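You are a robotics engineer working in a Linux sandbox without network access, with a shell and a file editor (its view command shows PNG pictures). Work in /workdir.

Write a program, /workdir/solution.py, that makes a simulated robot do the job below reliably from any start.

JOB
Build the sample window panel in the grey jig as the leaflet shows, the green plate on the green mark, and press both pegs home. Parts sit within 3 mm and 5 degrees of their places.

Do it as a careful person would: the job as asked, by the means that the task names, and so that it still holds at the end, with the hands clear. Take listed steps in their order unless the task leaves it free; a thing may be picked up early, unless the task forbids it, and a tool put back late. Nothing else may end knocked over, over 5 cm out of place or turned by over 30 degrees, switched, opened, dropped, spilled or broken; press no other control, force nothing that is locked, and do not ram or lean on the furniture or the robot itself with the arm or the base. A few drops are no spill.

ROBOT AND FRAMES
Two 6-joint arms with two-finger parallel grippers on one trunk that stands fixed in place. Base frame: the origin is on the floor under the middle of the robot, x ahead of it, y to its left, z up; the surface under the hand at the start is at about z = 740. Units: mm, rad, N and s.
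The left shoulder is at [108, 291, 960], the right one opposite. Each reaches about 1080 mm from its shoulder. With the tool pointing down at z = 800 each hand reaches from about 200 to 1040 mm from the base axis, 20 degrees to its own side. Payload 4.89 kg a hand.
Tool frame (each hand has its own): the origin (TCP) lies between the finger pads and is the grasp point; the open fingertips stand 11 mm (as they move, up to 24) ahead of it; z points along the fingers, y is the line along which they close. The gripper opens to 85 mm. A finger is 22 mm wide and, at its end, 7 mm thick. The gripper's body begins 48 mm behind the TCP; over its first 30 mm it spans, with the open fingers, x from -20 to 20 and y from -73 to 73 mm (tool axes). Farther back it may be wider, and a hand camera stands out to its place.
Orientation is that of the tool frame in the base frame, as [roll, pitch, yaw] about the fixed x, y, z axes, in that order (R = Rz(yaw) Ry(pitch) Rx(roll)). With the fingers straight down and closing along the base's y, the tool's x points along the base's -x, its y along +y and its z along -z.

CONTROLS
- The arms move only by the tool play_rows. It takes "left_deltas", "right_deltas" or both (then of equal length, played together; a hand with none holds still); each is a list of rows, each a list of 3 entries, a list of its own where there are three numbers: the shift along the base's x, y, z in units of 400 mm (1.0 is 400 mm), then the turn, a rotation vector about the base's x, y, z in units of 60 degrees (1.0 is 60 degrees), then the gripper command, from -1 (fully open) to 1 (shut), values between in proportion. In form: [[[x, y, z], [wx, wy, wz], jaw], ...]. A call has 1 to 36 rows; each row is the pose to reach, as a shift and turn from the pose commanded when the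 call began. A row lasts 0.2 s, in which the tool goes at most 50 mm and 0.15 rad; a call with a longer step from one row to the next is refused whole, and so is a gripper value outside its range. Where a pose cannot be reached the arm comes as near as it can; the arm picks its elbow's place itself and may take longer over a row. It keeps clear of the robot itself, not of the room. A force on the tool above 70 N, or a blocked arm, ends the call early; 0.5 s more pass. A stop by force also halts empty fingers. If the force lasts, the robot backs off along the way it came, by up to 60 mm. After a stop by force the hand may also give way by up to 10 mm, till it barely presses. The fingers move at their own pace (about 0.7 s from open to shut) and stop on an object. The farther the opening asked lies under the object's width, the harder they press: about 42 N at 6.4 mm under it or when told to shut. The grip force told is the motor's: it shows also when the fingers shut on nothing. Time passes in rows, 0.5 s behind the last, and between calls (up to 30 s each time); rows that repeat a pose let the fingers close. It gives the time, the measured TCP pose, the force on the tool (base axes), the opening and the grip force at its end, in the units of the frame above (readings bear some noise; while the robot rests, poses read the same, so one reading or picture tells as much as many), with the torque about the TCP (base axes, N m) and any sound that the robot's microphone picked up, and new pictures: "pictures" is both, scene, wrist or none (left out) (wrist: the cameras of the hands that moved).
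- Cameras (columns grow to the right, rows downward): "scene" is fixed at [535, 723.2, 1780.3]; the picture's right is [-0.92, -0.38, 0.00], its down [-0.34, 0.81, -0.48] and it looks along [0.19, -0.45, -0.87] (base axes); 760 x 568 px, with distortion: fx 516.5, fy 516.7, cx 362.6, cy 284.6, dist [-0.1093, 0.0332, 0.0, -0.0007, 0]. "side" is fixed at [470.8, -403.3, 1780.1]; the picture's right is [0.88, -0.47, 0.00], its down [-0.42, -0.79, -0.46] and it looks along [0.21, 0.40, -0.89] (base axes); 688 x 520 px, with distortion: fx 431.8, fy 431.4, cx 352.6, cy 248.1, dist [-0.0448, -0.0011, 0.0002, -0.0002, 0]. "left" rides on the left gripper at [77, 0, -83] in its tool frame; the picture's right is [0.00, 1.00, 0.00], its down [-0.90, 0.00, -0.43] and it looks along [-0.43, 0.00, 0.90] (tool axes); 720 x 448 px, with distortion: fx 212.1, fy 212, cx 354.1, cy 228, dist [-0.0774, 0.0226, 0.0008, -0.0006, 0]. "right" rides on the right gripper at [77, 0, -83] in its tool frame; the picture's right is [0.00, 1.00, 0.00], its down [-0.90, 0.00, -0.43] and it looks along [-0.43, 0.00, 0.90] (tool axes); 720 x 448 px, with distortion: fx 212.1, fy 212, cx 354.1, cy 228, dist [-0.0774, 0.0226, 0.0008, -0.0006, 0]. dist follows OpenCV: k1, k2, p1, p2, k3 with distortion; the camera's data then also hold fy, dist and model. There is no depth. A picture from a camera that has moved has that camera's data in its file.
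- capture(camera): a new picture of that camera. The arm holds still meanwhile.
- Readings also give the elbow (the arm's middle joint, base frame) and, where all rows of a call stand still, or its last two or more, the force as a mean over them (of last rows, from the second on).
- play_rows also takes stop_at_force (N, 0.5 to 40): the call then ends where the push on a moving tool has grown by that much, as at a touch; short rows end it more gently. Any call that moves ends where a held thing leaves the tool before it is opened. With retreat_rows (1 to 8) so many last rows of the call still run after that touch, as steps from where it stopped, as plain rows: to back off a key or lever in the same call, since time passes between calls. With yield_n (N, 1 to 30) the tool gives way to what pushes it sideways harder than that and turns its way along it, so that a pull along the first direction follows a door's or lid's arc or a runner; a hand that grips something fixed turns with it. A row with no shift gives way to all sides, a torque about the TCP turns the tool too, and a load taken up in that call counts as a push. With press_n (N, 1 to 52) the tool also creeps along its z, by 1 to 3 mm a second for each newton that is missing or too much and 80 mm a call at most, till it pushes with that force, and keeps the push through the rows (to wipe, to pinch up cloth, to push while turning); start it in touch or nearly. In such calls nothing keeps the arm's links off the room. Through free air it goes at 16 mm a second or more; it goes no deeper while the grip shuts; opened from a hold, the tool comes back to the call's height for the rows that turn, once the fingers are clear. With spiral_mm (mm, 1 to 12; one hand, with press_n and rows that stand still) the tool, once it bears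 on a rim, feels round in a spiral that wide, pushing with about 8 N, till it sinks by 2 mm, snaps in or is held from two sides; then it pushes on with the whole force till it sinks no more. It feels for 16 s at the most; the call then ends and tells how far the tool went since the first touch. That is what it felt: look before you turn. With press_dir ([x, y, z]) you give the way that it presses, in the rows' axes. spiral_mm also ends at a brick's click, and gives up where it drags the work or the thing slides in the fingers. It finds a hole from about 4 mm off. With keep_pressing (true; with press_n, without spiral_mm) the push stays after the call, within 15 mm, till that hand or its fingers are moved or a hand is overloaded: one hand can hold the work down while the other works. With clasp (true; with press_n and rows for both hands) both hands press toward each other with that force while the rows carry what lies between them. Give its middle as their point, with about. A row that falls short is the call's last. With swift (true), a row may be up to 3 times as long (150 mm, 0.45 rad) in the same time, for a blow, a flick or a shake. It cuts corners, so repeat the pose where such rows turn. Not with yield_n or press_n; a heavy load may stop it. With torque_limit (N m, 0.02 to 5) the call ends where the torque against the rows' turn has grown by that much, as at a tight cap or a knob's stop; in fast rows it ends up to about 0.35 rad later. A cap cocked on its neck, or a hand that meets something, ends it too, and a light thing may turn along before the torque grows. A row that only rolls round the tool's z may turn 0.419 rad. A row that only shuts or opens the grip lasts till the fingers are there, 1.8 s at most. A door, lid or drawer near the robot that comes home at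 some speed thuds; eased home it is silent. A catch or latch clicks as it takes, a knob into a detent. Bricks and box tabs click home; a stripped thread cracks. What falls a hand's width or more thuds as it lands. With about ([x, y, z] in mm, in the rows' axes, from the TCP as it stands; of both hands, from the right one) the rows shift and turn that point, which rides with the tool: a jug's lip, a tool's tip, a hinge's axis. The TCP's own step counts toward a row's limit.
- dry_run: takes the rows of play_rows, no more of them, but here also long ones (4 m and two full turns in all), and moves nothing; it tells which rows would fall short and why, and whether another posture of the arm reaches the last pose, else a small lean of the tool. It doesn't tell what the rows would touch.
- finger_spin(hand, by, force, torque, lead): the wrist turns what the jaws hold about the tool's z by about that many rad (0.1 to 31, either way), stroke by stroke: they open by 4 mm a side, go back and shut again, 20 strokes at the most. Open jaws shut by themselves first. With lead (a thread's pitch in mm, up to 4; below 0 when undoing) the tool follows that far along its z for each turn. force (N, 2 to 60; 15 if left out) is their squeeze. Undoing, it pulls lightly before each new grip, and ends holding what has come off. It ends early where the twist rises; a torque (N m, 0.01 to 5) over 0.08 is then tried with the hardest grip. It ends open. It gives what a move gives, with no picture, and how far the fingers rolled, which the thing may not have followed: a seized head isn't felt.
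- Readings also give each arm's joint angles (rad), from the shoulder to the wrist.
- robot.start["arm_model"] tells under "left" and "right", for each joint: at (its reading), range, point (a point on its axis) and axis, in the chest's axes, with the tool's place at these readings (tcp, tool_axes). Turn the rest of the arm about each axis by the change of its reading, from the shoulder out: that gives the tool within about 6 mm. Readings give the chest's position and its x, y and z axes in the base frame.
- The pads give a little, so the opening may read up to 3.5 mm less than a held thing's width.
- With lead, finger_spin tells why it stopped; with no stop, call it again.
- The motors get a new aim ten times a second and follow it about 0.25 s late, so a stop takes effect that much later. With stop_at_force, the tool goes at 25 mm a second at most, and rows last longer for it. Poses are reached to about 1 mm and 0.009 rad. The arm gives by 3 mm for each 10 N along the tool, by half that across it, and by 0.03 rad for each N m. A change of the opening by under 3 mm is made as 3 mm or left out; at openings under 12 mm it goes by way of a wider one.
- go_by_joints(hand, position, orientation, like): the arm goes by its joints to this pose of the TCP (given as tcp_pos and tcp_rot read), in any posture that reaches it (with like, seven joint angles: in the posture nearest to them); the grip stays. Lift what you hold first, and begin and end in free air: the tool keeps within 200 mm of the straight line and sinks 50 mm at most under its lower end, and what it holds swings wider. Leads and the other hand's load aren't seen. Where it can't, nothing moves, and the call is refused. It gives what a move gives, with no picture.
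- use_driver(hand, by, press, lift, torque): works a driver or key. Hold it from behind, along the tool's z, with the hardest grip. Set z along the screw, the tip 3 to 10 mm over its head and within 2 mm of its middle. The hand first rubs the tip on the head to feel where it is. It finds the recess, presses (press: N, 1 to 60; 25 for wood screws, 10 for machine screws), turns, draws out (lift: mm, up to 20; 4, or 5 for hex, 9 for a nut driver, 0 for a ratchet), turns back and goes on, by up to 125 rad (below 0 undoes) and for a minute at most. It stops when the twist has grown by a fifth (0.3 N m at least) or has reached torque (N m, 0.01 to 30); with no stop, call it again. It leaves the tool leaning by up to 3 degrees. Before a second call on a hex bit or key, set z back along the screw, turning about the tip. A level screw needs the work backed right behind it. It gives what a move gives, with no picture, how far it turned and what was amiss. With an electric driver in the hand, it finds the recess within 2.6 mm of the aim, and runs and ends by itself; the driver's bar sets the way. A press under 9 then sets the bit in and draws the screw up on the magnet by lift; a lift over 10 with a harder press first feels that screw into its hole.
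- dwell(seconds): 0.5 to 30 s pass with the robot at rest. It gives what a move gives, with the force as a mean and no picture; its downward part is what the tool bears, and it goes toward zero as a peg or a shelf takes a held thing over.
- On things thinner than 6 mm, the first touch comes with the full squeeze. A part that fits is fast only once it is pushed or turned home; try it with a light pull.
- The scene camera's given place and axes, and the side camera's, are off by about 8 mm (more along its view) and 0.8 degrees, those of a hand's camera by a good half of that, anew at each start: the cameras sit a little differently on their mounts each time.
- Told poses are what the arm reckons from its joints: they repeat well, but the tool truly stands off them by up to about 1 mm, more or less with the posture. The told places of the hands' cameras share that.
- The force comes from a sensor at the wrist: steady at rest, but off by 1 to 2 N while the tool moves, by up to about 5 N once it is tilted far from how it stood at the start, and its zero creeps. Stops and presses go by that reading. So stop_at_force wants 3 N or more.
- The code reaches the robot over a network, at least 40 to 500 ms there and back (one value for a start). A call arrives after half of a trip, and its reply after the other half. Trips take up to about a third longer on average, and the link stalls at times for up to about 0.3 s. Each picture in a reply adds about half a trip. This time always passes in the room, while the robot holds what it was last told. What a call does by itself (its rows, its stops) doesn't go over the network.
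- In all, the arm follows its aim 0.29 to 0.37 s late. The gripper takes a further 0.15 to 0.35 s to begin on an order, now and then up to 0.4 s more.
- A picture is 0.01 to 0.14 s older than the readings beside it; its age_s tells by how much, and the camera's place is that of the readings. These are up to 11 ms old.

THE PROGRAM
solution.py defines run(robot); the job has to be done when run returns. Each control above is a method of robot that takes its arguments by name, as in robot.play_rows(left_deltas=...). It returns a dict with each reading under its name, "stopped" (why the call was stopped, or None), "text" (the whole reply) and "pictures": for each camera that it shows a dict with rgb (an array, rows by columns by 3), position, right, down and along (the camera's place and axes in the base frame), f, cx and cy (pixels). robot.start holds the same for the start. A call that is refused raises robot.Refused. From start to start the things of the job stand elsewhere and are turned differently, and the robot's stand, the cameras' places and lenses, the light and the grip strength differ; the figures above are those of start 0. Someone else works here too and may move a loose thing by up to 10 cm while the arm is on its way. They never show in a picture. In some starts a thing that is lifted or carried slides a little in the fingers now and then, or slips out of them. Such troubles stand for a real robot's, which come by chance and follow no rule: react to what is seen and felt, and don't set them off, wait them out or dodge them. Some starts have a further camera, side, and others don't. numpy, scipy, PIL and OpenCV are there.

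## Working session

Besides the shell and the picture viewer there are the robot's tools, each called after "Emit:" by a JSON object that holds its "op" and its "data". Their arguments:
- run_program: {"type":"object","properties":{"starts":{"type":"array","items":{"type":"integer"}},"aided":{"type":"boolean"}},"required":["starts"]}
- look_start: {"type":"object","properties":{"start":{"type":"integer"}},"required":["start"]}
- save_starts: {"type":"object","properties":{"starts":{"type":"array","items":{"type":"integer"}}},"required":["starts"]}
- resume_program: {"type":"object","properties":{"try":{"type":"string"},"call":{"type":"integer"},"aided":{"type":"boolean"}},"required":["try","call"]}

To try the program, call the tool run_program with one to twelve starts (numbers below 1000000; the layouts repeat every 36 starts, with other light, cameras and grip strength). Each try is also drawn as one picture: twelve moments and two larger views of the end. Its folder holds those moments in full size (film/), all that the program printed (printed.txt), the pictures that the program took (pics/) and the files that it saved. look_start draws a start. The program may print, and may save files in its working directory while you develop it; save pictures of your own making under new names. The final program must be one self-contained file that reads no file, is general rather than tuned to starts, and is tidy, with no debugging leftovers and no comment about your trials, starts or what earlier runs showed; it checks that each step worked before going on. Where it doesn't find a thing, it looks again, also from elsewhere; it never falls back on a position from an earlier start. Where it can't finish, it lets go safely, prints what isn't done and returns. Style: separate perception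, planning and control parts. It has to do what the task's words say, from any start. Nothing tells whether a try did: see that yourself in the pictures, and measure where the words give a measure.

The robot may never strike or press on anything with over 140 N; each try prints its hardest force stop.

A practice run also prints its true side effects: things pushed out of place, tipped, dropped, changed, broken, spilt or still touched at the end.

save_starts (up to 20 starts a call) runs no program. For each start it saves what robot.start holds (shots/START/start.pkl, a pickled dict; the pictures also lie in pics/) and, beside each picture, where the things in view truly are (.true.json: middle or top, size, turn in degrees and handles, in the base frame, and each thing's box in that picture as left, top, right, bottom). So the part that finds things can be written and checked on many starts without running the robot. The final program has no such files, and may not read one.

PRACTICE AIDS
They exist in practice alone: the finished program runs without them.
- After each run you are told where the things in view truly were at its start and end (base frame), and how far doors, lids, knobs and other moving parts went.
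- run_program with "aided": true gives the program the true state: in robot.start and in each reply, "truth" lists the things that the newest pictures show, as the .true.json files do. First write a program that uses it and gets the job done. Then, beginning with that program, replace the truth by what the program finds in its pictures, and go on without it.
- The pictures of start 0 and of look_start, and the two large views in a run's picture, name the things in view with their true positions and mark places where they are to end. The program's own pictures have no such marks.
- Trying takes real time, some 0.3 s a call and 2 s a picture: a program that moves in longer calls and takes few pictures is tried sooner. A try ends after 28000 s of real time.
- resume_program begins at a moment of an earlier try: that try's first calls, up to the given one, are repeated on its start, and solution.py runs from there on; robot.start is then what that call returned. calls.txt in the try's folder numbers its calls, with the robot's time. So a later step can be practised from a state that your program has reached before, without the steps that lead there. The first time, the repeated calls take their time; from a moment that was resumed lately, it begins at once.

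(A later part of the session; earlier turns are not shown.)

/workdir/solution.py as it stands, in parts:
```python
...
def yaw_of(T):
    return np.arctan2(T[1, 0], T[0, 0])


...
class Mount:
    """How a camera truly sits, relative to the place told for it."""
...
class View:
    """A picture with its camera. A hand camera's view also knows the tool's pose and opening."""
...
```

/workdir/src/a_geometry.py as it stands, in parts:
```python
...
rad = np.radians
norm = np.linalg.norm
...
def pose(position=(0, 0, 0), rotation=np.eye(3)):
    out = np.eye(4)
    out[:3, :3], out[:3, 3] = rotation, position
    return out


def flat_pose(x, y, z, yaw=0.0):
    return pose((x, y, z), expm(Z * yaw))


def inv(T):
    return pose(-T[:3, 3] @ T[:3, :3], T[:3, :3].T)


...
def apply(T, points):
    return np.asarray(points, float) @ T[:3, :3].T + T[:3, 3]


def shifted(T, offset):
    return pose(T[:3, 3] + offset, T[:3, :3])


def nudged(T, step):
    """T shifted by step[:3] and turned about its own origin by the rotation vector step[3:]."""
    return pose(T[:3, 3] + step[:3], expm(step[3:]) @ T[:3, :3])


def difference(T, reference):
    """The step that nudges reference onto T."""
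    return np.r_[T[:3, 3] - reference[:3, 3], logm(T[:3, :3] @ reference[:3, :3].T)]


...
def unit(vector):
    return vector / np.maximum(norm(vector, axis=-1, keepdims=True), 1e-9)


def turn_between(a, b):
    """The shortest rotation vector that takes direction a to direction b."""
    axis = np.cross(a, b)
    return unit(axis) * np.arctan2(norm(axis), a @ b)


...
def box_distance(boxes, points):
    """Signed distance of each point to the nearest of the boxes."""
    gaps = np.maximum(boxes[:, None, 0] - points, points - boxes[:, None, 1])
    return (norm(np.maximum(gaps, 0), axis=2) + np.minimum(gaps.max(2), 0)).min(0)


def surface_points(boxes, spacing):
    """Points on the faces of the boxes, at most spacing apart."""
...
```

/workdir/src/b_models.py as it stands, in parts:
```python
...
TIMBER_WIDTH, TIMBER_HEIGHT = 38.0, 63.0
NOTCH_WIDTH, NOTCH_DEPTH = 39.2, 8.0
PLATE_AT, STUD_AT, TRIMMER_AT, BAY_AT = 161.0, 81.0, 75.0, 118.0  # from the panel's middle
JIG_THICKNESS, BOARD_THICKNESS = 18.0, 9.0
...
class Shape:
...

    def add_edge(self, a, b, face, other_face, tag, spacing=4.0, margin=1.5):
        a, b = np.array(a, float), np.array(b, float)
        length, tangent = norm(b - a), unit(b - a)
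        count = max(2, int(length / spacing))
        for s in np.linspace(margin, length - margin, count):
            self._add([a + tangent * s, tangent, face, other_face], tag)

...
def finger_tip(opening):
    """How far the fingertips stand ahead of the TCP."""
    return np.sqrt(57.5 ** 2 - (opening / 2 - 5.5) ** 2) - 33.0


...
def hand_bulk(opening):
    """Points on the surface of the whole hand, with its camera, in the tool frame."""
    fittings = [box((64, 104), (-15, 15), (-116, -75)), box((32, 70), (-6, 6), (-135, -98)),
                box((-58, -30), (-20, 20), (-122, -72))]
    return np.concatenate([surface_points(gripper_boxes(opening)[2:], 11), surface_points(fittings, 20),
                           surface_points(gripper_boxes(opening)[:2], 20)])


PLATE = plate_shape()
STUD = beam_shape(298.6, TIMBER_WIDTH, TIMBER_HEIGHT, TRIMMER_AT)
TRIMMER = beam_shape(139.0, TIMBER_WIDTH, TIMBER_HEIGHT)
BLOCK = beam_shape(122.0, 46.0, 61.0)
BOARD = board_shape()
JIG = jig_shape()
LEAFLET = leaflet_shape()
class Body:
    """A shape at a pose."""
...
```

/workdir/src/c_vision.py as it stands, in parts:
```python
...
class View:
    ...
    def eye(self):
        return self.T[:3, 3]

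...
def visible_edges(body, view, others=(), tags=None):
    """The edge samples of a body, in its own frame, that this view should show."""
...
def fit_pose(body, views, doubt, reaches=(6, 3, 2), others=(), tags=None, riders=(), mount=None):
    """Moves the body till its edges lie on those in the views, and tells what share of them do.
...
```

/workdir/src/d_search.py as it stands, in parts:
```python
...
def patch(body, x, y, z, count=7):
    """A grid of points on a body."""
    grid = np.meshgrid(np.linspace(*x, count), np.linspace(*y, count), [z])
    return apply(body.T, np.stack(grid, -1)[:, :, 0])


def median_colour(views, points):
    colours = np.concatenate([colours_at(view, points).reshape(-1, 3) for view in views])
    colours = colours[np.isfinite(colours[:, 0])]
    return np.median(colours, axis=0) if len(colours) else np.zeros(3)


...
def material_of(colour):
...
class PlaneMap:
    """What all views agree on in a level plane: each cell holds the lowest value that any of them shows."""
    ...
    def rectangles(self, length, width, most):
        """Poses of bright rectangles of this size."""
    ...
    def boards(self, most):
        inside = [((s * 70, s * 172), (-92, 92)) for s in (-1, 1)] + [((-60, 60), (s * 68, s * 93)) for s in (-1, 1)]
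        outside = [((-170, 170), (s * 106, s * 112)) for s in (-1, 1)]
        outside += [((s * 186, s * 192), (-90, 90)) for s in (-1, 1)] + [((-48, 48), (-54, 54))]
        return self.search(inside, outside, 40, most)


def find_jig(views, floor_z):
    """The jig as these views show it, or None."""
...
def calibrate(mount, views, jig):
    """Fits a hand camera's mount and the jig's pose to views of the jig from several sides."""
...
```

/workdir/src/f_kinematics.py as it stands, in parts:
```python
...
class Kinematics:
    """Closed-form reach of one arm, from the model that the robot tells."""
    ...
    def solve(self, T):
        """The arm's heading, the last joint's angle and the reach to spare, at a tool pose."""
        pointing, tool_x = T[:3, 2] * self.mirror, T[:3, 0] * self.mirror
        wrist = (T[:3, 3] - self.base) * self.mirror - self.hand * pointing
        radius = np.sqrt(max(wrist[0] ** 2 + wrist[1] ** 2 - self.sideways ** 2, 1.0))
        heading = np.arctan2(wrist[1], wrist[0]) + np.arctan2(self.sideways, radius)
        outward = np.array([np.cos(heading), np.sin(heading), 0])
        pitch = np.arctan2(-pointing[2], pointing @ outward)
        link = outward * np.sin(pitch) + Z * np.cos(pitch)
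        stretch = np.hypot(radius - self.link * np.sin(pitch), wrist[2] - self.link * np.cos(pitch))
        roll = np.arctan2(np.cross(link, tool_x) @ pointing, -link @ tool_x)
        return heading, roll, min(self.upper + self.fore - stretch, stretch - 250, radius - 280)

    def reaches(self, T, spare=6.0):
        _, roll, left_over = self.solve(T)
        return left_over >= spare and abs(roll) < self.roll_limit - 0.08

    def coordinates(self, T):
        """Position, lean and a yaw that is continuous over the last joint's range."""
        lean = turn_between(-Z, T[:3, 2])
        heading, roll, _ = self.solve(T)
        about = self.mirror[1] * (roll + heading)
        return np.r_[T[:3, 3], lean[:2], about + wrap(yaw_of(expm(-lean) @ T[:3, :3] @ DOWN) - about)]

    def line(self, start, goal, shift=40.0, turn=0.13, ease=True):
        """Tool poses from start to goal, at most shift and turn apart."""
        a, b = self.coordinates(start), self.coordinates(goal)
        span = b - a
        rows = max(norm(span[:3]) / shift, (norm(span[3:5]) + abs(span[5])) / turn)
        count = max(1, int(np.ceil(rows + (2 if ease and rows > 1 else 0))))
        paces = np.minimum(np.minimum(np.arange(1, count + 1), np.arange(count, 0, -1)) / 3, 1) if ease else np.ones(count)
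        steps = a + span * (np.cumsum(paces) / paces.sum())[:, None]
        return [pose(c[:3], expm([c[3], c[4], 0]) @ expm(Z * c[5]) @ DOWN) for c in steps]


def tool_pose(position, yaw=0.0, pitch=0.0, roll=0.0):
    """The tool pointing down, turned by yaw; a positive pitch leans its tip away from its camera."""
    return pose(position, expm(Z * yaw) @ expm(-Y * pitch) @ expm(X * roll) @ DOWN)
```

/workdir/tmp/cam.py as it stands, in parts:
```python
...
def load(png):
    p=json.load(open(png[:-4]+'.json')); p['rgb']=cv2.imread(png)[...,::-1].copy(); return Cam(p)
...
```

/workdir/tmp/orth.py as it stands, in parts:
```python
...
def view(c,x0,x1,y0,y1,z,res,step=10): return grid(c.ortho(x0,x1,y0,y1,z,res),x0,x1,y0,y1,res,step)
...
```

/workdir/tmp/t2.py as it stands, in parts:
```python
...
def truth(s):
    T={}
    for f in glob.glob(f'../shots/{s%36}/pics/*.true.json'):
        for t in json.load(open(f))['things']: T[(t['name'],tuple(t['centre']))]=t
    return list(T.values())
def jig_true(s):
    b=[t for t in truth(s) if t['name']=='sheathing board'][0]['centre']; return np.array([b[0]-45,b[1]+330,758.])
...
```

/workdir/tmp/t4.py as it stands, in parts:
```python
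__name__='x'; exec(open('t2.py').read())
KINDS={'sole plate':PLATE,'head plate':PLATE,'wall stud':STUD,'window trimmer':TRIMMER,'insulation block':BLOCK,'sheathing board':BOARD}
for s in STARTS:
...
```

View /workdir/tmp/a.png

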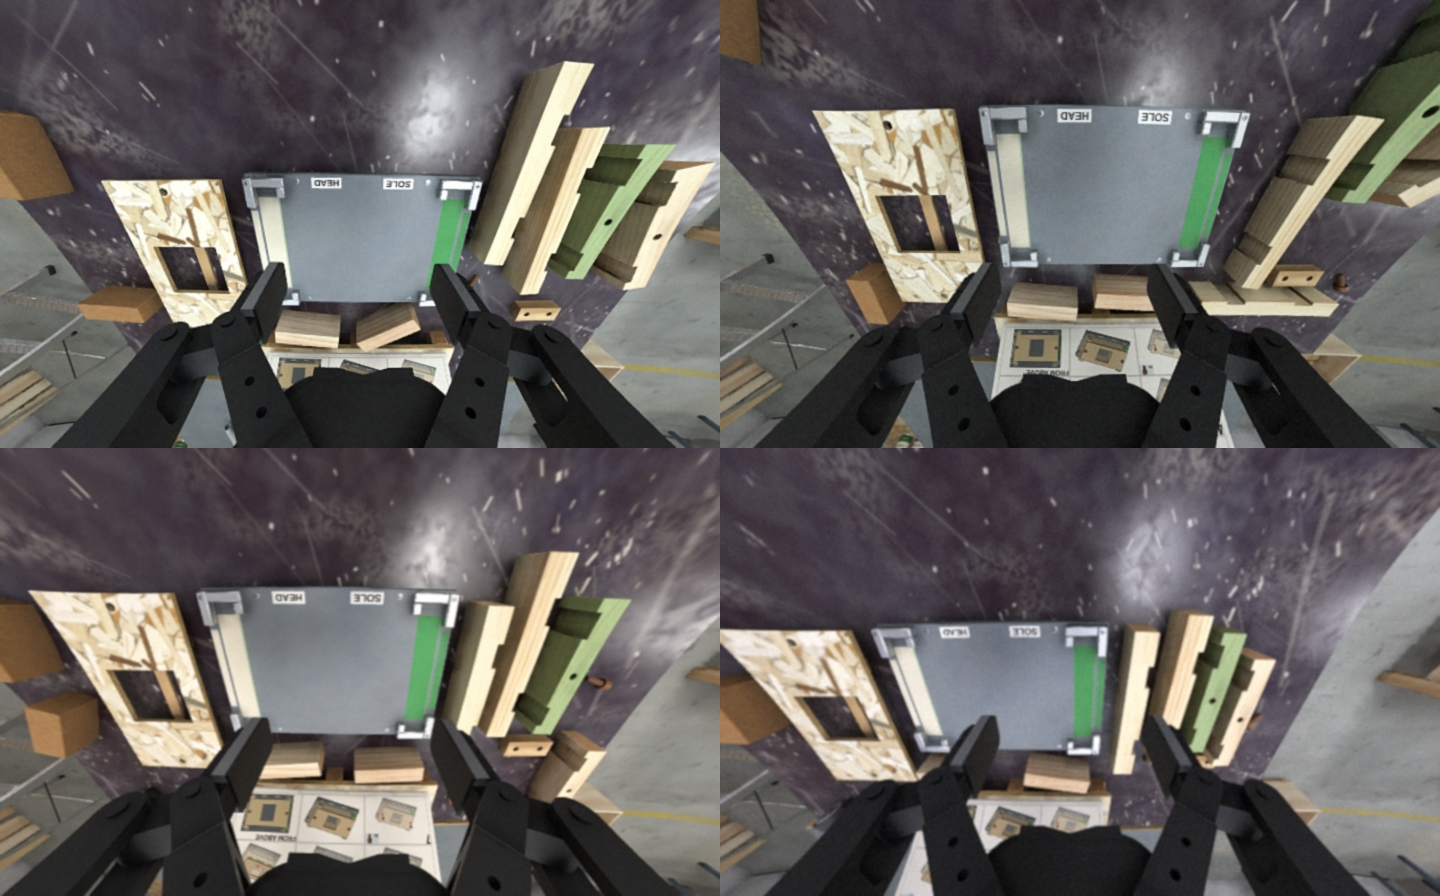

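```bash
cd /workdir && sed -i '/last_scores/d' src/d_search.py && cat > src/e_scene.py <<'E'
# ======================================================================================
# Perception: what is known of the bench
# ======================================================================================

Kind = namedtuple("Kind", "name shape material count")
SOLE = Kind("sole plate", PLATE, "green", 1)
HEAD = Kind("head plate", PLATE, "pine", 1)
STUDS = Kind("stud", STUD, "pine", 2)
TRIMMERS = Kind("trimmer", TRIMMER, "pine", 2)
BLOCKS = Kind("insulation block", BLOCK, "brown", 2)
SHEATHING = Kind("board", BOARD, "pine", 1)

HALF_TURN = flat_pose(0, 0, 0, np.pi)
CRISP_EDGES = ("top", "hole", "rim", "label", "mark")  # those that no shadow blurs
BATTEN_HEIGHT = 32.0


class Part(Body):
    def __init__(self, kind, T):
        super().__init__(kind.shape, T)
        self.kind, self.seated = kind, False

    @property
    def centre(self):
        return self.T[:3, 3]


def nearest_views(views, body, count=4):
    """The views that show most of a body, and largest."""
    def worth(view):
        shown = len(visible_edges(body, view, tags=CRISP_EDGES)[0])
        return shown * max(unit(view.eye - body.T[:3, 3])[2], 0) / norm(view.eye - body.T[:3, 3])
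    return sorted(views, key=worth, reverse=True)[:count]


class Scene:
    def __init__(self, jig):
        self.jig, self.parts = jig, []

    @property
    def table_z(self):
        return self.jig.T[2, 3] - JIG_THICKNESS

    @property
    def bodies(self):
        return [self.jig] + self.parts

    @property
    def bench(self):
        """The x and y ranges in which parts may lie."""
        x, y = self.jig.T[:2, 3]
        return (x - 380, x + 470), (y - 700, y + 700)

    def seated(self, *kinds):
        return [part for part in self.parts if part.seated and (part.kind in kinds or not kinds)]

    def loose(self, kind):
        return [part for part in self.parts if part.kind is kind and not part.seated]

    def missing(self, kind):
        return kind.count - sum(part.kind is kind for part in self.parts)

    def discover(self, kind, views, area=None):
        """Adds those parts of a kind that the views show and that are not known yet."""
        height = kind.shape.size[2]
        top = self.table_z + height + (BATTEN_HEIGHT if kind is SHEATHING else 0)
        plane = PlaneMap(views, top, area or self.bench, woodiness)
        guesses = plane.boards(2) if kind is SHEATHING else plane.rectangles(*kind.shape.size[:2], 5)
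        for guess in guesses:
            part = Part(kind, guess @ pose((0, 0, -height / 2)))
            if not self.missing(kind) or any(norm(part.centre - other.centre) < 35 for other in self.parts):
                continue
            near = nearest_views(views, part)
            if self.refit(part, near, 6) and self.material(part, near) == kind.material:
                self.parts.append(part)

    @staticmethod
    def material(part, views):
        x, _, z = part.shape.size / 2
        return material_of(median_colour(views, patch(part, (0.4 * x, 0.8 * x), (-8, 8), z)))

    def refit(self, part, views, reach=8):
        """Fits a part that rests on the bench, either way round. Tells whether the views show it there."""
        others = [body for body in self.bodies if body is not part]
        fits = []
        for turn in (np.eye(4), HALF_TURN) if part.shape in (PLATE, STUD) else (np.eye(4),):
            trial = Body(part.shape, part.T @ turn)
            share = fit_pose(trial, views, [10, 10, 1.0, 0.003, 0.003, 0.1], (reach, reach / 2, 3, 2), others, CRISP_EDGES)
            fits.append((share, trial.T))
        share, T = max(fits, key=lambda fit: fit[0])
        if share > 0.62:
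            part.T = T
        return share > 0.62

    def refit_assembly(self, views):
        """Fits the jig, with all that is seated in it. Tells whether the views show it."""
        before = [(body, body.T) for body in [self.jig] + self.seated()]
        share = fit_pose(self.jig, views, [3, 3, 1.5, 0.003, 0.003, 0.01], (5, 3, 2, 2), self.bodies, CRISP_EDGES,
                         riders=self.seated())
        if share < 0.5:
            for body, T in before:
                body.T = T
        return share >= 0.5

    def refit_held(self, part, view):
        """Fits a part in the fingers, where it may have slid. Tells whether the view shows it."""
        start, fits = part.T, []
        for reach in (4, 12, 30):
            part.T = start
            share = fit_pose(part, [view], [6, 1, 4, 0.003, 0.06, 0.01], (reach, reach / 2 + 1, reach / 4 + 2, 2, 2),
                             tags=CRISP_EDGES)
            fits.append((share, part.T))
            if share > 0.9:
                break
        share, part.T = max(fits, key=lambda fit: fit[0])
        if share < 0.6:
            part.T = start
        return share >= 0.6

    def refit_seated(self, part, views):
        """Measures a part that has been put into the jig. Tells whether the views show it there."""
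        before = part.T
        share = fit_pose(part, views, [3, 3, 3, 0.004, 0.03, 0.02], (6, 3, 2, 2), self.bodies, CRISP_EDGES)
        if share < 0.6:
            part.T = before
        return share >= 0.6


E
cat > src/g_planning.py <<'E'
def clearance(scene, points, radii=0.0, without=None, enough=30.0):
    """How far spheres stay from the table and from all on it, but for one part."""
    radii = np.broadcast_to(radii, len(points))
    least = min(enough, (points[:, 2] - radii).min() - scene.table_z)
    middle = points.mean(0)
    spread = (norm(points - middle, axis=1) + radii).max()
    for body in scene.bodies + [Body(LEAFLET, scene.jig.T)]:
        to_body = inv(body.T)
        if body is without or box_distance(body.shape.hull, apply(to_body, [middle]))[0] > spread + least:
            continue
        local = apply(to_body, points)
        near = box_distance(body.shape.hull, local) - radii < least
        if near.any():
            least = min(least, (box_distance(body.shape.boxes, local[near]) - radii[near]).min())
    return least


def arm_clearance(scene, arm, tool, opening, without=None):
    """How far the hand and the wrist stay from everything but one part."""
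    hand = clearance(scene, apply(tool, hand_bulk(round(opening))), without=without)
    return min(hand, clearance(scene, *arm.kinematics.wrist_spheres(tool)) - 8)


def part_clearance(scene, part, T):
    return clearance(scene, apply(T, part.shape.bulk), without=part)


def within_reach(arm, tool, spare=10.0):
    """The pose itself, or the nearest one toward the arm's base that it reaches."""
    inward = unit((arm.kinematics.base - tool[:3, 3]) * [1, 1, 0])
    for distance in np.arange(0, 400, 5.0):
        if arm.kinematics.solve(shifted(tool, inward * distance))[2] >= spare:
            return shifted(tool, inward * distance)
    return tool


def plan_route(scene, arm, goal):
    """Rows that take the hand, with what it holds, to a pose without touching anything; None if there are none."""
    start, held = arm.aim, arm.held

    def room(tool):
        hand = arm_clearance(scene, arm, tool, arm.opening, held)
        return min(hand, part_clearance(scene, held, tool @ arm.hold)) if held else hand

    def waypoint(tool, z, pull):
        inward = unit((arm.kinematics.base - tool[:3, 3]) * [1, 1, 0])
        return within_reach(arm, shifted(tool, Z * (z - tool[2, 3]) + inward * pull))

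    need = min(20.0, room(start) - 1, room(goal) - 1)
    top = max(start[2, 3], goal[2, 3])
    detours = [[]] + [[waypoint(start, top + lift, pull), waypoint(goal, top + lift, pull)]
                      for lift, pull in ((0, 0), (30, 0), (30, 70), (90, 0), (90, 160), (170, 250))]
    for detour in detours:
        stops = [start] + detour + [goal]
        rows = [T for a, b in zip(stops, stops[1:]) if norm(difference(a, b)) > 1e-6 for T in arm.kinematics.line(a, b)]
        if all(arm.kinematics.solve(T)[2] > 0 and room(T) >= need for T in rows):
            return rows
    return None


Grasp = namedtuple("Grasp", "tool width opening cost")  # tool: its pose in the part's frame
Move = namedtuple("Move", "arm part grasp goal cost final")
LIFT = 85.0  # how far a part is raised to clear its neighbours


def grasps_of(part, fetching):
    """Ways to hold a part, best first. Those for fetching it need not be fit for seating it."""
    length, width, height = part.shape.size
    if part.kind is SHEATHING:
        sites, depths, pitches = [(0, side * 80.75, 0) for side in (-1, 1)], {7.5: 0}, (0, 10)
        width = 38.5
    else:
        sites = [(s, 0, abs(s) / 14) for s in (0, -18, 18, -36, 36)]
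        depths, pitches = {28.0: 0, 16.0: 2.5}, (0, 8, 16, 24)
        if part.kind is BLOCKS and not fetching:
            sites, depths, pitches = sites[:3], {11.0: 0}, (0, 8)
    leans = [(sign * pitch, 0) for pitch in pitches for sign in (1, -1)][1:]
    if fetching and part.kind is not SHEATHING:
        leans += [(pitch, roll) for pitch in (0, -20, 20, -35, 35) for roll in (-8, 8, -15, 15, -22, 22)]
    grasps = []
    for (x, y, site_cost), depth, (pitch, roll), yaw, gap in itertools.product(sites, depths, leans, (0, np.pi), (5, 3)):
        tool = tool_pose((x, y, height / 2 - depth), yaw, rad(pitch), rad(roll)) @ pose((0, 0, -finger_tip(width)))
        opening = (width + 2 * gap) / np.cos(rad(roll)) + 1.5 * depth * np.sin(rad(abs(roll)))
        cost = site_cost + depths[depth] + abs(pitch) / 6 + abs(roll) / 2.5 + (gap < 5)
        grasps.append(Grasp(tool, width, opening, cost))
    return sorted(grasps, key=lambda grasp: grasp.cost)


def hold_of(grasp):
    """The part's pose in the tool frame once the pads have squared it up."""
    held = inv(grasp.tool)
    across = held[:3, :3].T[np.abs(held[1, :3]).argmax()]
    return nudged(np.eye(4), np.r_[0, 0, 0, turn_between(across, Y * np.sign(across[1]))]) @ held


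def can_work_at(scene, arm, part, tool, opening):
    """Whether the hand can come down to a pose, open that wide, and rise from it again."""
    above = shifted(tool, Z * LIFT)
    if not (arm.kinematics.reaches(tool, 8) and arm.kinematics.reaches(above, 4)):
        return False
    return all(arm_clearance(scene, arm, T, opening, part) > 1.5 for T in (tool, shifted(tool, Z * 25), above))


def plan_direct(scene, arms, part, goals, fetching=False, start=None):
    """The best single move of a part to one of the goal poses, or None."""
    start = part.T if start is None else start
    for grasp in grasps_of(part, fetching):
        hold, options = hold_of(grasp), []
        for arm, goal in itertools.product(arms, goals):
            pick, place = start @ grasp.tool, goal @ inv(hold)
            if arm.kinematics.reaches(pick) and arm.kinematics.reaches(place):
                turn = abs(arm.kinematics.solve(pick)[1] - arm.kinematics.solve(place)[1])
                options.append((turn + norm(place[:3, 3] - arm.kinematics.base) / 300, arm, goal, pick, place))
        for _, arm, goal, pick, place in sorted(options, key=lambda option: option[0]):
            raised = shifted(pick @ hold, Z * LIFT)
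            release = shifted(place, Z * release_height(part) * (not fetching))
            if (can_work_at(scene, arm, part, pick, grasp.opening) and part_clearance(scene, part, raised) > 3
                    and can_work_at(scene, arm, part, release, grasp.width + 8)):
                return Move(arm, part, grasp, goal, grasp.cost, not fetching)
    return None


def release_height(part):
    """How far above its seat a part is let go: the fingers do not fit into a bay beside its block."""
    return 16.0 if part.kind is BLOCKS else 0.0


def staging_places(scene, part):
    """Free places on the table in front of the jig, where both arms reach a part."""
    height = part.shape.size[2] / 2 - JIG_THICKNESS
    for y, yaw in itertools.product((0, 110, -110), (90, -90, 60, -60, 120, -120)):
        T = scene.jig.T @ flat_pose(-235, y, height, rad(yaw))
        around = apply(T, part.shape.bulk[part.shape.bulk[:, 2] > 0] * [1, 1, 0.5])
        if clearance(scene, around, without=part) > 25:
            yield T


def plan_move(scene, arms, part, goals):
    """The next move of a part toward one of its goals: straight there, or first to a better place."""
    direct = plan_direct(scene, arms, part, goals)
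    if (direct and direct.cost < 5) or part.kind is SHEATHING:
        return direct
    best = direct
    for place in itertools.islice(staging_places(scene, part), 6):
        onward = plan_direct(scene, arms, part, goals, start=place)
        fetch = onward and plan_direct(scene, arms, part, [place], fetching=True)
        if fetch and (not best or fetch.cost + onward.cost + 4 < best.cost):
            best = fetch._replace(cost=fetch.cost + onward.cost + 4)
    return best


def seats_of(scene, kind):
    """The poses in which a next part of this kind belongs, from the measured parts that take it."""
    def spanning(a, b):
        """The pose midway between two points, its x axis from the first to the second."""
        return flat_pose(*(a + b)[:2] / 2, kind.shape.size[2] / 2, np.arctan2(*(b - a)[1::-1]))

    def notch(part, distance, axis, side):
        """The middle of the floor of that notch of a seated part which lies on the given side."""
        floors = [(end * distance, TIMBER_WIDTH / 2 - NOTCH_DEPTH, 0) for end in (-1, 1)]
        return max(apply(inv(scene.jig.T) @ part.T, floors), key=lambda point: point[axis] * side)

    def in_order(parts, axis):
        return sorted(parts, key=lambda part: (inv(scene.jig.T) @ part.T)[axis, 3])

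    if kind in (SOLE, HEAD):
        seats = [flat_pose(0, 0, 0, np.pi * (kind is SOLE)) @ pose((0, -PLATE_AT, TIMBER_HEIGHT / 2))]
    elif kind is STUDS:
        plates = in_order(scene.seated(SOLE, HEAD), 1)
        seats = [spanning(*[notch(plate, STUD_AT, 0, side) for plate in plates][::side]) for side in (1, -1)]
    elif kind is TRIMMERS:
        studs = in_order(scene.seated(STUDS), 0)
        seats = [spanning(*[notch(stud, TRIMMER_AT, 1, side) for stud in studs]) for side in (1, -1)]
    elif kind is BLOCKS:
        frame = [(inv(scene.jig.T) @ part.T)[:3, 3] for part in scene.seated(SOLE, HEAD, TRIMMERS)]
        x = np.mean([(inv(scene.jig.T) @ stud.T)[0, 3] for stud in scene.seated(STUDS)])
        seats = [flat_pose(x, np.mean([p[1] for p in frame if p[1] * side > 0]), kind.shape.size[2] / 2) for side in (1, -1)]
    else:
        holes = [(inv(scene.jig.T) @ plate.T)[:3, 3] for plate in scene.seated(SOLE, HEAD)]
        seats = [shifted(spanning(*holes), Z * TIMBER_HEIGHT)]
    seats = [scene.jig.T @ seat for seat in seats]
    seats = [seat for seat in seats if all(norm(seat[:3, 3] - part.centre) > 30 for part in scene.seated(kind))]
    return seats if kind.shape in (PLATE, STUD) else seats + [seat @ HALF_TURN for seat in seats]


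E
python3 - <<'E'
p='/workdir/src/f_kinematics.py'; s=open(p).read()
s=s.replace('''        return heading, roll, min(self.upper + self.fore - stretch, stretch - 250, radius - 280)
''','''        return heading, roll, min(self.upper + self.fore - stretch, stretch - 250, radius - 280), link * self.mirror

    def wrist_spheres(self, T):
        """Centres and radii of spheres that fill the wrist at a tool pose."""
        heading, _, _, link = self.solve(T)
        sideways = np.array([-np.sin(heading), np.cos(heading), 0]) * self.mirror
        wrist = T[:3, 3] - self.hand * T[:3, 2]
        centres = [wrist + T[:3, 2] * s for s in (90, 45, 0, -25)] + [wrist - link * self.link / 2]
        centres += [wrist - link * self.link + sideways * s for s in (0, 45, 90, 135)] + [wrist - link * (self.link + 25)]
        return np.array(centres), 44.0
''')
s=s.replace('''"""The arm's heading, the last joint's angle and the reach to spare, at a tool pose."""''','''"""The arm's heading, the last joint's angle, the reach to spare and the wrist link's direction."""''')
s=s.replace("_, roll, left_over = self.solve(T)","_, roll, left_over, _ = self.solve(T)").replace("heading, roll, _ = self.solve(T)","heading, roll, _, _ = self.solve(T)")
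s=s.replace("def line(self, start, goal, shift=40.0, turn=0.13, ease=True):","def line(self, start, goal, shift=45.0, turn=0.14, ease=True):")
open(p,'w').write(s)
p='/workdir/src/b_models.py'; s=open(p).read()
s=s.replace('''    def add_edge(self''','''    @functools.cached_property
    def bulk(self):
        return surface_points(self.hull, 22)

    def add_edge(self''',1)
open(p,'w').write(s)
E
cd tmp; cat > t8.py <<'E'
__name__='x'; exec(open('t2.py').read())
KN={'sole plate':SOLE,'head plate':HEAD,'wall stud':STUDS,'window trimmer':TRIMMERS,'insulation block':BLOCKS,'sheathing board':SHEATHING}
class A: pass
def true_scene(s):
    S=pickle.load(open(f'../shots/{s}/start.pkl','rb')); arms=[]
    for side in('left','right'):
        a=A(); a.side=side; a.kinematics=Kinematics(S['arm_model'][side],np.array(S['chest position'])); arms.append(a)
    sc=Scene(Body(JIG,flat_pose(*jig_true(s))))
    for t in truth(s):
        if t['name'] in KN:
            k=KN[t['name']]; c=list(t['centre']); c[2]=740+k.shape.size[2]/2+(32 if k is SHEATHING else 0)
            sc.parts.append(Part(k,flat_pose(*c,rad(t['yaw']+90*(k is BLOCKS)))))
    return sc,arms
def gdesc(m):
    G=m.grasp.tool; z=G[:3,2]; y=G[:3,1]
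    tip=G[:3,3]+z*finger_tip(m.grasp.width)
    return '%s%s c%.1f'%(m.arm.side[0].upper(),'' if m.final else '*',m.grasp.cost)+(' (s%.0f p%.0f r%.0f d%.0f)'%(tip[0],np.degrees(np.arcsin(z[0])),np.degrees(np.arcsin(y[2])),m.part.shape.size[2]/2-tip[2]) if m.grasp.cost>0 else '')
if 'planonly' in sys.argv:
  for s in range(36):
    sc,arms=true_scene(s); out=[]; t=time.time()
    for kinds in((SOLE,HEAD),(STUDS,),(TRIMMERS,),(BLOCKS,),(SHEATHING,)):
        while any(sc.loose(k) for k in kinds):
            ms=[plan_move(sc,arms,p,seats_of(sc,k)) for k in kinds for p in sc.loose(k)]
            if not any(ms): out.append('FAIL '+kinds[0].name); p=[p for k in kinds for p in sc.loose(k)][0]; p.T=seats_of(sc,p.kind)[0]; p.seated=True; continue
            m=min((m for m in ms if m),key=lambda m:m.cost)
            if m.grasp.cost>0 or not m.final: out.append(m.part.kind.name[:4]+' '+gdesc(m))
            m.part.T=m.goal; m.part.seated=m.final
    print(s,'%.0fs'%(time.time()-t),' | '.join(out))
E
time python3 t8.py planonly
```

```text
0 0s trim L c1.3 (s-18 p0 r0 d28) | insu R* c0.0
1 0s 
2 0s stud L c4.0 (s0 p24 r0 d28) | trim R c4.0 (s18 p-16 r0 d28) | insu R c1.3 (s18 p0 r0 d11)
3 0s 
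4 0s 
5 0s sole L c2.6 (s18 p-8 r0 d28) | trim L c1.0 (s0 p0 r0 d28) | trim R c1.3 (s18 p0 r0 d28) | insu R c1.3 (s-18 p0 r0 d11)
6 0s trim L c1.3 (s18 p0 r0 d28)
7 1s head L* c3.2 (s0 p0 r-8 d28)
8 0s trim R c2.5 (s0 p0 r0 d16)
9 1s sole L c5.3 (s18 p-24 r0 d28) | stud R c2.5 (s0 p0 r0 d16) | trim L c1.0 (s0 p0 r0 d28)
10 1s trim R c5.3 (s18 p-24 r0 d28) | insu R* c0.0
11 2s sole L* c8.8 (s0 p0 r-22 d28) | trim R c4.0 (s18 p-16 r0 d28) | trim L* c3.2 (s0 p0 r-8 d28)
12 0s trim R c1.3 (s0 p8 r0 d28)
13 0s insu R c1.3 (s0 p8 r0 d11)
14 1s trim L* c3.2 (s0 p0 r-8 d28) | insu R* c0.0
15 1s stud L* c3.2 (s0 p0 r-8 d28) | trim R c2.7 (s0 p-16 r0 d28) | insu R c1.3 (s-18 p0 r0 d11)
16 0s trim L c1.0 (s0 p0 r0 d28)
17 0s 
18 2s trim L c2.7 (s0 p16 r0 d28) | trim R* c10.3 (s18 p-35 r7 d28) | insu R* c0.0
19 4s trim R c8.7 (s36 p-16 r0 d16) | insu R* c0.0
20 0s trim R c1.3 (s18 p0 r0 d28) | insu R c1.3 (s-18 p0 r0 d11)
21 1s trim R* c6.5 (s0 p-20 r8 d28)
22 2s trim L c7.8 (s-18 p24 r0 d16) | insu R* c0.0
23 1s stud L* c3.2 (s0 p0 r-8 d28) | trim L c1.3 (s0 p8 r0 d28) | trim L c2.3 (s-18 p0 r0 d28) | insu R* c0.0
24 0s insu R c1.3 (s-18 p0 r0 d11)
25 0s trim L c4.0 (s0 p24 r0 d28) | insu R c2.6 (s-18 p8 r0 d11)
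26 0s insu R c1.3 (s-18 p0 r0 d11)
27 0s 
28 1s head L c2.6 (s18 p-8 r0 d28) | trim L c1.3 (s0 p8 r0 d28) | trim L c9.1 (s-36 p24 r0 d16) | insu R c1.3 (s-18 p0 r0 d11)
29 1s trim R c5.3 (s18 p-24 r0 d28) | insu R c2.6 (s18 p-8 r0 d11)
30 0s sole L c1.0 (s0 p0 r0 d28) | trim L c4.0 (s18 p16 r0 d28) | insu R c1.3 (s0 p8 r0 d11)
31 0s stud L c2.3 (s0 p-8 r0 d28)
32 9s trim L* c6.7 (s0 p0 r-8 d16) | insu R* c0.0
33 2s head L c2.7 (s0 p16 r0 d28) | stud L c2.6 (s18 p-8 r0 d28) | trim R* c4.5 (s-18 p0 r-8 d28) | trim L* c8.6 (s-36 p0 r-15 d28)
34 0s trim L c1.3 (s18 p0 r0 d28) | trim R c1.3 (s0 p-8 r0 d28) | insu R c1.3 (s-18 p0 r0 d11)
35 1s trim L* c6.5 (s0 p-20 r-8 d28) | insu R c1.3 (s-18 p0 r0 d11)
real	0m37.748s
user	0m37.793s
sys	0m0.104s
```

```bash
cd /workdir && python3 - <<'E'
p='src/g_planning.py'; s=open(p).read()
s=s.replace('''    return nudged(np.eye(4), np.r_[0, 0, 0, turn_between(across, Y * np.sign(across[1]))]) @ held
''','''    tip = pose(Z * finger_tip(grasp.width))
    return nudged(tip, np.r_[0, 0, 0, turn_between(across, Y * np.sign(across[1]))]) @ inv(tip) @ held
''')
open(p,'w').write(s)
E
cat > src/m_control.py <<'E'
# ======================================================================================
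# Control: one arm with its gripper and camera
# ======================================================================================

COMPLIANCE = np.array([0.15, 0.15, 0.3])  # mm for each N, in the tool's axes


class Trouble(Exception):
    """A step did not work out."""


class Link:
    """The robot and its newest readings."""

    def __init__(self, robot):
        self.robot, self.readings = robot, dict(robot.start)

    def call(self, name, **arguments):
        try:
            reply = getattr(self.robot, name)(**arguments)
        except self.robot.Refused as refusal:
            raise Trouble(f"{name} was refused: {refusal}") from refusal
        self.readings.update(reply)
        return reply


class Arm:
    """Rows count from the commanded pose, which is not told: aim keeps track of it."""

    def __init__(self, link, side):
        self.link, self.side = link, side
        self.kinematics = Kinematics(link.readings["arm_model"][side], np.array(link.readings["chest position"]))
        self.mount = Mount()
        self.jaw = 1 - 2 * min(self.opening, 85.0) / 85
        self.aim, self.landings = self.tool, 1
        self.free_force = self.force
        self.held, self.hold = None, None  # the part in the fingers, and its pose in the tool frame

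    def reading(self, name):
        return self.link.readings[f"{self.side}_{name}"]

    @property
    def tool(self):
        return pose(self.reading("tcp_pos"), Rotation.from_euler("xyz", self.reading("tcp_rot")).as_matrix())

    @property
    def opening(self):
        return float(self.reading("grip_width"))

    @property
    def force(self):
        return np.array(self.reading("contact_force"))

    @property
    def push(self):
        """The force that has come up since the last move through free air."""
        return self.force - self.free_force

    def play(self, poses, **options):
        """Plays tool poses as rows. Tells why the robot stopped early, if it did."""
        stopped = None
        while poses and not stopped:
            turns = [norm(difference(T, self.aim)[3:]) for T in poses[:36]]
            count = next((i + 1 for i, turn in enumerate(turns) if turn > 2.8), len(turns))
            steps = [difference(T, self.aim) for T in poses[:count]]
            rows = [[(s[:3] / 400).tolist(), (s[3:] / rad(60)).tolist(), float(self.jaw)] for s in steps]
            stopped = self.link.call("play_rows", **{f"{self.side}_deltas": rows}, **options)["stopped"]
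            self.aim, poses = poses[count - 1], poses[count:]
        axes = self.tool[:3, :3]
        unloaded = shifted(self.tool, -axes @ (COMPLIANCE * (self.push @ axes)))
        if stopped or "press_n" in options or norm(difference(unloaded, self.aim)[:3]) > 4:
            self.aim, self.landings = unloaded, 1
        if self.held:
            self.held.T = self.tool @ self.hold
        return stopped

    def follow(self, poses):
        """Plays rows through free air. Each landing there tells a little more of the commanded pose."""
        stopped = self.play(poses)
        if stopped:
            raise Trouble(f"the {self.side} arm was stopped: {stopped}")
        self.free_force = self.force
        self.landings = min(self.landings + 1, 8)
        self.aim = nudged(self.aim, difference(self.tool, self.aim) / self.landings)

    def move(self, goal, shift=45.0):
        self.follow(self.kinematics.line(self.aim, goal, shift))

    def feel(self, goal, force, step=5.0):
        """Goes toward a pose till the push grows by force. Tells whether it met something."""
        return bool(self.play(self.kinematics.line(self.aim, goal, step, ease=False), stop_at_force=force))

    def ask_opening(self, width):
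        """Sets the opening that the next rows carry."""
        self.jaw = float(np.clip(1 - 2 * width / 85, -1, 1))

    def set_opening(self, width):
        self.ask_opening(width)
        self.play([self.aim])

    def look(self):
        picture = self.link.call("capture", camera=self.side)["pictures"][self.side]
        return View(picture, self.mount, self.tool, self.opening)


E
cat > src/n_skills.py <<'E'
# ======================================================================================
# Control: skills
# ======================================================================================

class Skills:
    def __init__(self, robot):
        self.link = Link(robot)
        self.left, self.right = self.arms = Arm(self.link, "left"), Arm(self.link, "right")
        self.scene = None

    def parking(self, arm):
        return tool_pose(np.array([420, 540, 1050]) * arm.kinematics.mirror)

    def park(self, arm):
        if norm(arm.aim[:3, 3] - self.parking(arm)[:3, 3]) > 20:
            self.go(arm, self.parking(arm))

    def go(self, arm, goal):
        rows = plan_route(self.scene, arm, goal) if self.scene else arm.kinematics.line(arm.aim, goal)
        if rows is None:
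            raise Trouble(f"the {arm.side} arm has no free way")
        if rows:
            arm.follow(rows)

    def travel(self, arm, goal):
        """Takes one hand to a pose, with the other out of its way."""
        self.park(self.right if arm is self.left else self.left)
        self.go(arm, goal)

    def look_from(self, arm, tool):
        self.travel(arm, within_reach(arm, tool))
        return arm.look()

    def pick(self, move):
        """Takes a part from under the hand and lifts it."""
        arm, part, grasp = move.arm, move.part, move.grasp
        tool = part.T @ grasp.tool
        rise = part.centre[2] + part.shape.size[2] / 2 + 14 - apply(tool, Z * finger_tip(grasp.width))[2]
        arm.ask_opening(grasp.opening)
        arm.move(shifted(tool, Z * rise))
        if arm.feel(tool, 8):
            arm.move(shifted(arm.aim, Z * 60))
            raise Trouble(f"the fingers met something at the {part.kind.name}")
        arm.set_opening(0)
        if not -5 < arm.opening - grasp.width < 2.5:
            arm.set_opening(grasp.opening)
            arm.move(shifted(arm.aim, Z * 60))
            raise Trouble(f"the fingers did not close on the {part.kind.name}")
        arm.held, arm.hold = part, hold_of(grasp)
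        arm.move(shifted(arm.aim, Z * LIFT), 30)

    def release(self, arm, width):
        arm.held = None
        arm.set_opening(width)
        arm.move(shifted(arm.aim, Z * LIFT), 30)

    def set_down(self, move):
        arm = move.arm
        tool = move.goal @ inv(arm.hold)
        self.travel(arm, shifted(tool, Z * LIFT))
        arm.move(shifted(tool, Z * 18))
        arm.feel(shifted(tool, -Z * 10), 5, 2.5)
        self.release(arm, move.grasp.width + 12)

    def sight(self, arm, goal):
        """Measures the held part and the assembly in one picture; gives the tool pose that seats the part."""
        part, view = arm.held, arm.look()
        if self.scene.refit_held(part, view):
            arm.hold = inv(arm.tool) @ part.T
        self.scene.refit_assembly([view])
        seat = min(seats_of(self.scene, part.kind), key=lambda T: norm(difference(T, goal) * [1, 1, 1, 99, 99, 99]))
        return seat @ inv(arm.hold)

    def seat(self, move):
        arm, part = move.arm, move.part
        rim = {SOLE: 24.0, HEAD: 24.0, SHEATHING: 0.0}.get(part.kind, TIMBER_HEIGHT)
        floor = release_height(part)
        tool = move.goal @ inv(arm.hold)
        self.travel(arm, shifted(tool, Z * LIFT))
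        tool = self.sight(arm, move.goal)
        for attempt in range(4):
            arm.move(shifted(tool, Z * (rim + 5)), 20)
            tool = self.sight(arm, move.goal)
            log("   before entry", tool_error(arm, tool, move))
            met = arm.feel(shifted(tool, Z * max(rim - 6, -3)), 5, 1.0)
            log("   after entry", met, tool_error(arm, tool, move), arm.push, arm.reading("wrist_torque"))
            if not met and rim > 0:
                met = arm.feel(shifted(tool, Z * (floor or -4)), 12, 3.0)
                log("   after descent", met, tool_error(arm, tool, move), arm.push, arm.reading("wrist_torque"))
            if arm.tool[2, 3] - tool[2, 3] < floor + 3:
                break
            arm.look()
            arm.move(shifted(arm.aim, Z * (tool[2, 3] + rim + 12 - arm.aim[2, 3])), 20)
        self.release(arm, move.grasp.width + 9)
        part.T, part.seated = tool @ arm.hold, True
        view = arm.look()
        self.scene.refit_assembly([view])
        self.scene.refit_seated(part, [view])
        log("   seated at", show(inv(self.scene.jig.T) @ part.T))

    def transfer(self, kinds):
        """Brings one loose part of these kinds a move nearer to its seat."""
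        scene = self.scene
        moves = [plan_move(scene, self.arms, part, seats_of(scene, kind)) for kind in kinds for part in scene.loose(kind)]
        if not any(moves):
            raise Trouble(f"no hand can take the {kinds[0].name}")
        move = min(filter(None, moves), key=lambda move: move.cost)
        arm, part = move.arm, move.part
        for _ in range(3):
            arm = move.arm
            arm.ask_opening(85)
            above = shifted(part.T @ move.grasp.tool, Z * LIFT)
            view = self.look_from(arm, above)
            if not scene.refit(part, [view]):
                raise Trouble(f"the {part.kind.name} is not where it was")
            for other in scene.parts:
                if other is not part and not other.seated and norm(other.centre - part.centre) < 200:
                    scene.refit(other, [view], 5)
            move = plan_move(scene, self.arms, part, seats_of(scene, part.kind))
            if move and move.arm is arm:
                break
        log("move", part.kind.name, gdesc(move), show(part.T))
        above = shifted(part.T @ move.grasp.tool, Z * LIFT)
        if norm(difference(above, arm.aim)[3:]) > 0.2:
            self.travel(arm, above)
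        self.pick(move)
        if move.final:
            self.seat(move)
        else:
            self.set_down(move)


E
cat > src/z_job.py <<'E'
# ======================================================================================
# The job
# ======================================================================================

FLOOR_GUESS = 740.0 + JIG_THICKNESS
# Tool poses as x, y, z, yaw, pitch, roll (mm, degrees): in the base frame, then from the jig's middle.
JIG_SEARCH = [(660, 90, 1030, 0, 12, 0), (700, 200, 1050, -90, 10, 0), (560, -60, 1080, 20, 15, 0)]
JIG_VIEWS = [(-20, 0, 200, 0, -20, 0), (20, 0, 230, 90, 0, 0), (170, 100, 260, 0, 0, -12), (20, 10, 230, -90, 0, 0)]
BENCH_VIEWS = {
    "left": [(-60, 370, 320, -90, 0, 0), (230, 400, 290, -90, 0, 12), (200, 400, 290, 0, 10, 0), (-90, 450, 320, 0, 0, 0)],
    "right": [(0, -470, 300, 90, 0, 0), (140, -520, 280, 0, 5, 0), (-80, -420, 300, 0, 0, 0)],
}
STEPS = [(SOLE, HEAD), (STUDS,), (TRIMMERS,), (BLOCKS,), (SHEATHING,)]


def listed_pose(entry, origin=np.eye(4)):
    return origin @ tool_pose(entry[:3], *rad(entry[3:]))


def mirrored(entry):
    x, y, z, yaw, pitch, roll = entry
    return x, -y, z, -yaw, pitch, -roll


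class Job(Skills):
    def survey(self):
        """Finds the jig, fits both hand cameras to it, and finds the parts."""
        views, jig = [], None
        for entry in JIG_SEARCH:
            views.append(self.look_from(self.left, listed_pose(entry)))
            jig = find_jig(views[-1:], FLOOR_GUESS) or find_jig(views, FLOOR_GUESS)
            if jig:
                break
        else:
            raise Trouble("the jig was not found")
        self.scene = Scene(jig)
        for arm in (self.right, self.left):
            entries = JIG_VIEWS if arm is self.left else [mirrored(entry) for entry in JIG_VIEWS]
            origin = flat_pose(*jig.T[:3, 3], yaw_of(jig.T))
            own = [self.look_from(arm, listed_pose(entry, origin)) for entry in entries]
            if calibrate(arm.mount, own, jig) < 0.6:
                raise Trouble(f"the {arm.side} camera could not be fitted to the jig")
            views += own + [self.look_from(arm, listed_pose(entry, origin)) for entry in BENCH_VIEWS[arm.side]]
        for kind in (SHEATHING, STUDS, SOLE, HEAD, TRIMMERS, BLOCKS):
            self.scene.discover(kind, views)
        for part in self.scene.parts:
            self.scene.refit(part, nearest_views(views, part), 4)

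    def build(self):
        self.survey()
        for kinds in STEPS:
            while any(self.scene.loose(kind) for kind in kinds):
                self.transfer(kinds)


def run(robot):
    job = Job(robot)
    try:
        job.build()
    except Trouble as trouble:
        print("Not done:", trouble)
E
cat > tmp/devlog.py <<'E'


# ---- development only ----
import time as _time, pickle as _pickle
np.set_printoptions(precision=1, suppress=True, linewidth=170)
_state = {"calls": 0, "job": None}
def log(*a):
    print("[%d]" % _state["calls"], *a)
def show(T): return np.r_[T[:3, 3], np.degrees(Rotation.from_matrix(T[:3, :3]).as_euler('xyz'))].round(2).tolist()
def tool_error(arm, tool, move):
    d = difference(arm.tool @ arm.hold, tool @ arm.hold); R = (tool @ arm.hold)[:3, :3]
    return "off(part axes) %s mrad %s" % (d[:3] @ R, d[3:] @ R * 1000)
def gdesc(m):
    G = m.grasp.tool; z = G[:3, 2]; y = G[:3, 1]; tip = G[:3, 3] + z * finger_tip(m.grasp.width)
    return '%s%s c%.1f (s%.0f p%.0f r%.0f d%.0f)' % (m.arm.side[0].upper(), '' if m.final else '*', m.grasp.cost, tip[0], np.degrees(np.arcsin(z[0])), np.degrees(np.arcsin(y[2])), m.part.shape.size[2] / 2 - tip[2])
_call = Link.call
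def _logged_call(self, name, **k):
    _state["calls"] += 1
    r = _call(self, name, **k)
    if r.get("stopped") and "stop_at_force" not in k: log("STOP", r["stopped"])
    return r
Link.call = _logged_call
_fit = fit_pose
def fit_pose(body, views, *a, **k):
    T0 = body.T; s = _fit(body, views, *a, **k); _state.setdefault("shares", []).append(round(s, 2)); return s
def _wrap(name):
    f = getattr(Scene, name)
    def g(self, *a, **k):
        body = a[0] if isinstance(a[0], Body) else self.jig
        T0 = body.T; _state["shares"] = []; r = f(self, *a, **k); d = difference(body.T, T0); R = T0[:3, :3]
        if name != "refit" or len(a) < 3: log("   ", name, getattr(getattr(body, "kind", None), "name", ""), r, _state["shares"], d[:3] @ R, d[3:] @ R * 1000)
        return r
    setattr(Scene, name, g)
for _n in ("refit", "refit_held", "refit_assembly", "refit_seated"): _wrap(_n)
_survey = Job.survey
def _logged_survey(self):
    _survey(self)
    log("jig", show(self.scene.jig.T), [(p.kind.name[:4], np.rint(p.centre[:2]).tolist(), round(np.degrees(yaw_of(p.T)))) for p in self.scene.parts])
Job.survey = _logged_survey
E
cat > build.sh <<'E'
#!/bin/bash
# build.sh [extra dev files appended after the job]
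cd /workdir; cat src/[a-z]_*.py "$@" > solution.py; python3 -c "import ast;ast.parse(open('/workdir/solution.py').read())"
E
./build.sh tmp/devlog.py
```

```text
(no output)
```

Emit:
{"op": "run_program", "data": {"starts": [3]}}

```text
start 3: the program ran to its end; ended at 108 s after 40 calls; force stops 0; side effects: none; picture: runs/008_start3/film.png
truly, at the start (base frame, mm): sole plate middle [677.0, 347.0, 771.0], turned 179.0 degrees; head plate middle [624.0, 424.0, 771.0], turned 172.0 degrees; wall stud middle [637.0, 217.0, 771.0], turned 178.0 degrees; window trimmer middle [872.0, 70.0, 771.0], turned -92.0 degrees; insulation block middle [483.0, -505.0, 770.0], turned -23.0 degrees; wall stud middle [767.0, 288.0, 771.0], turned -180.0 degrees; window trimmer middle [874.0, -132.0, 771.0], turned -95.0 degrees; insulation block middle [802.0, -557.0, 770.0], turned -26.0 degrees; sheathing board middle [725.0, -370.0, 776.0], turned 0.0 degrees; oak peg middle [840.0, 493.0, 749.0], turned 53.0 degrees; oak peg middle [874.0, 219.0, 749.0], turned -152.0 degrees
truly, at the end (base frame, mm): sole plate middle [703.0, 362.0, 771.0], turned 178.0 degrees; head plate middle [624.0, 424.0, 771.0], turned 172.0 degrees; wall stud middle [637.0, 217.0, 771.0], turned 178.0 degrees; window trimmer middle [872.0, 70.0, 771.0], turned -92.0 degrees; insulation block middle [483.0, -505.0, 770.0], turned -23.0 degrees; wall stud middle [767.0, 288.0, 771.0], turned -180.0 degrees; window trimmer middle [874.0, -132.0, 771.0], turned -95.0 degrees; insulation block middle [802.0, -557.0, 770.0], turned -26.0 degrees; sheathing board middle [725.0, -370.0, 776.0], turned 0.0 degrees; oak peg middle [840.0, 493.0, 749.0], turned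 53.0 degrees; oak peg middle [874.0, 219.0, 749.0], turned -152.0 degrees
[35] jig [679.98, -41.21, 758.29, -0.03, 0.03, 0.05] [('boar', [724.0, -369.0], 0), ('stud', [636.0, 217.0], 178), ('stud', [766.0, 288.0], -180), ('sole', [676.0, 346.0], 179), ('head', [623.0, 422.0], 173), ('trim', [871.0, 70.0], 88), ('trim', [873.0, -131.0], 85), ('insu', [481.0, -504.0], 67), ('insu', [800.0, -556.0], 64)]
[37]     refit sole plate True [0.99, 0.74] [-0.3 -0.5 -0. ] [ 0.1  0.7 -0.5]
[37] move sole plate L c0.0 (s0 p0 r0 d28) [676.58, 346.73, 770.25, 0.14, -0.02, 178.86]
Not done: the fingers met something at the sole plate
```

```bash
cd /workdir/runs/008_start3 && tail -8 calls.txt; cat printed.txt | tail -5; ls pics | tail -4
```

```text
33 70.2 s capture
34 73.1 s play_rows
35 73.4 s capture
36 101.8 s play_rows
37 102.1 s capture
38 104.1 s play_rows
39 106.1 s play_rows
40 107.8 s play_rows
[35] jig [679.98, -41.21, 758.29, -0.03, 0.03, 0.05] [('boar', [724.0, -369.0], 0), ('stud', [636.0, 217.0], 178), ('stud', [766.0, 288.0], -180), ('sole', [676.0, 346.0], 179), ('head', [623.0, 422.0], 173), ('trim', [871.0, 70.0], 88), ('trim', [873.0, -131.0], 85), ('insu', [481.0, -504.0], 67), ('insu', [800.0, -556.0], 64)]
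[37]     refit sole plate True [0.99, 0.74] [-0.3 -0.5 -0. ] [ 0.1  0.7 -0.5]
[37] move sole plate L c0.0 (s0 p0 r0 d28) [676.58, 346.73, 770.25, 0.14, -0.02, 178.86]
Not done: the fingers met something at the sole plate
044_left.json
044_left.png
047_left.json
047_left.png
```

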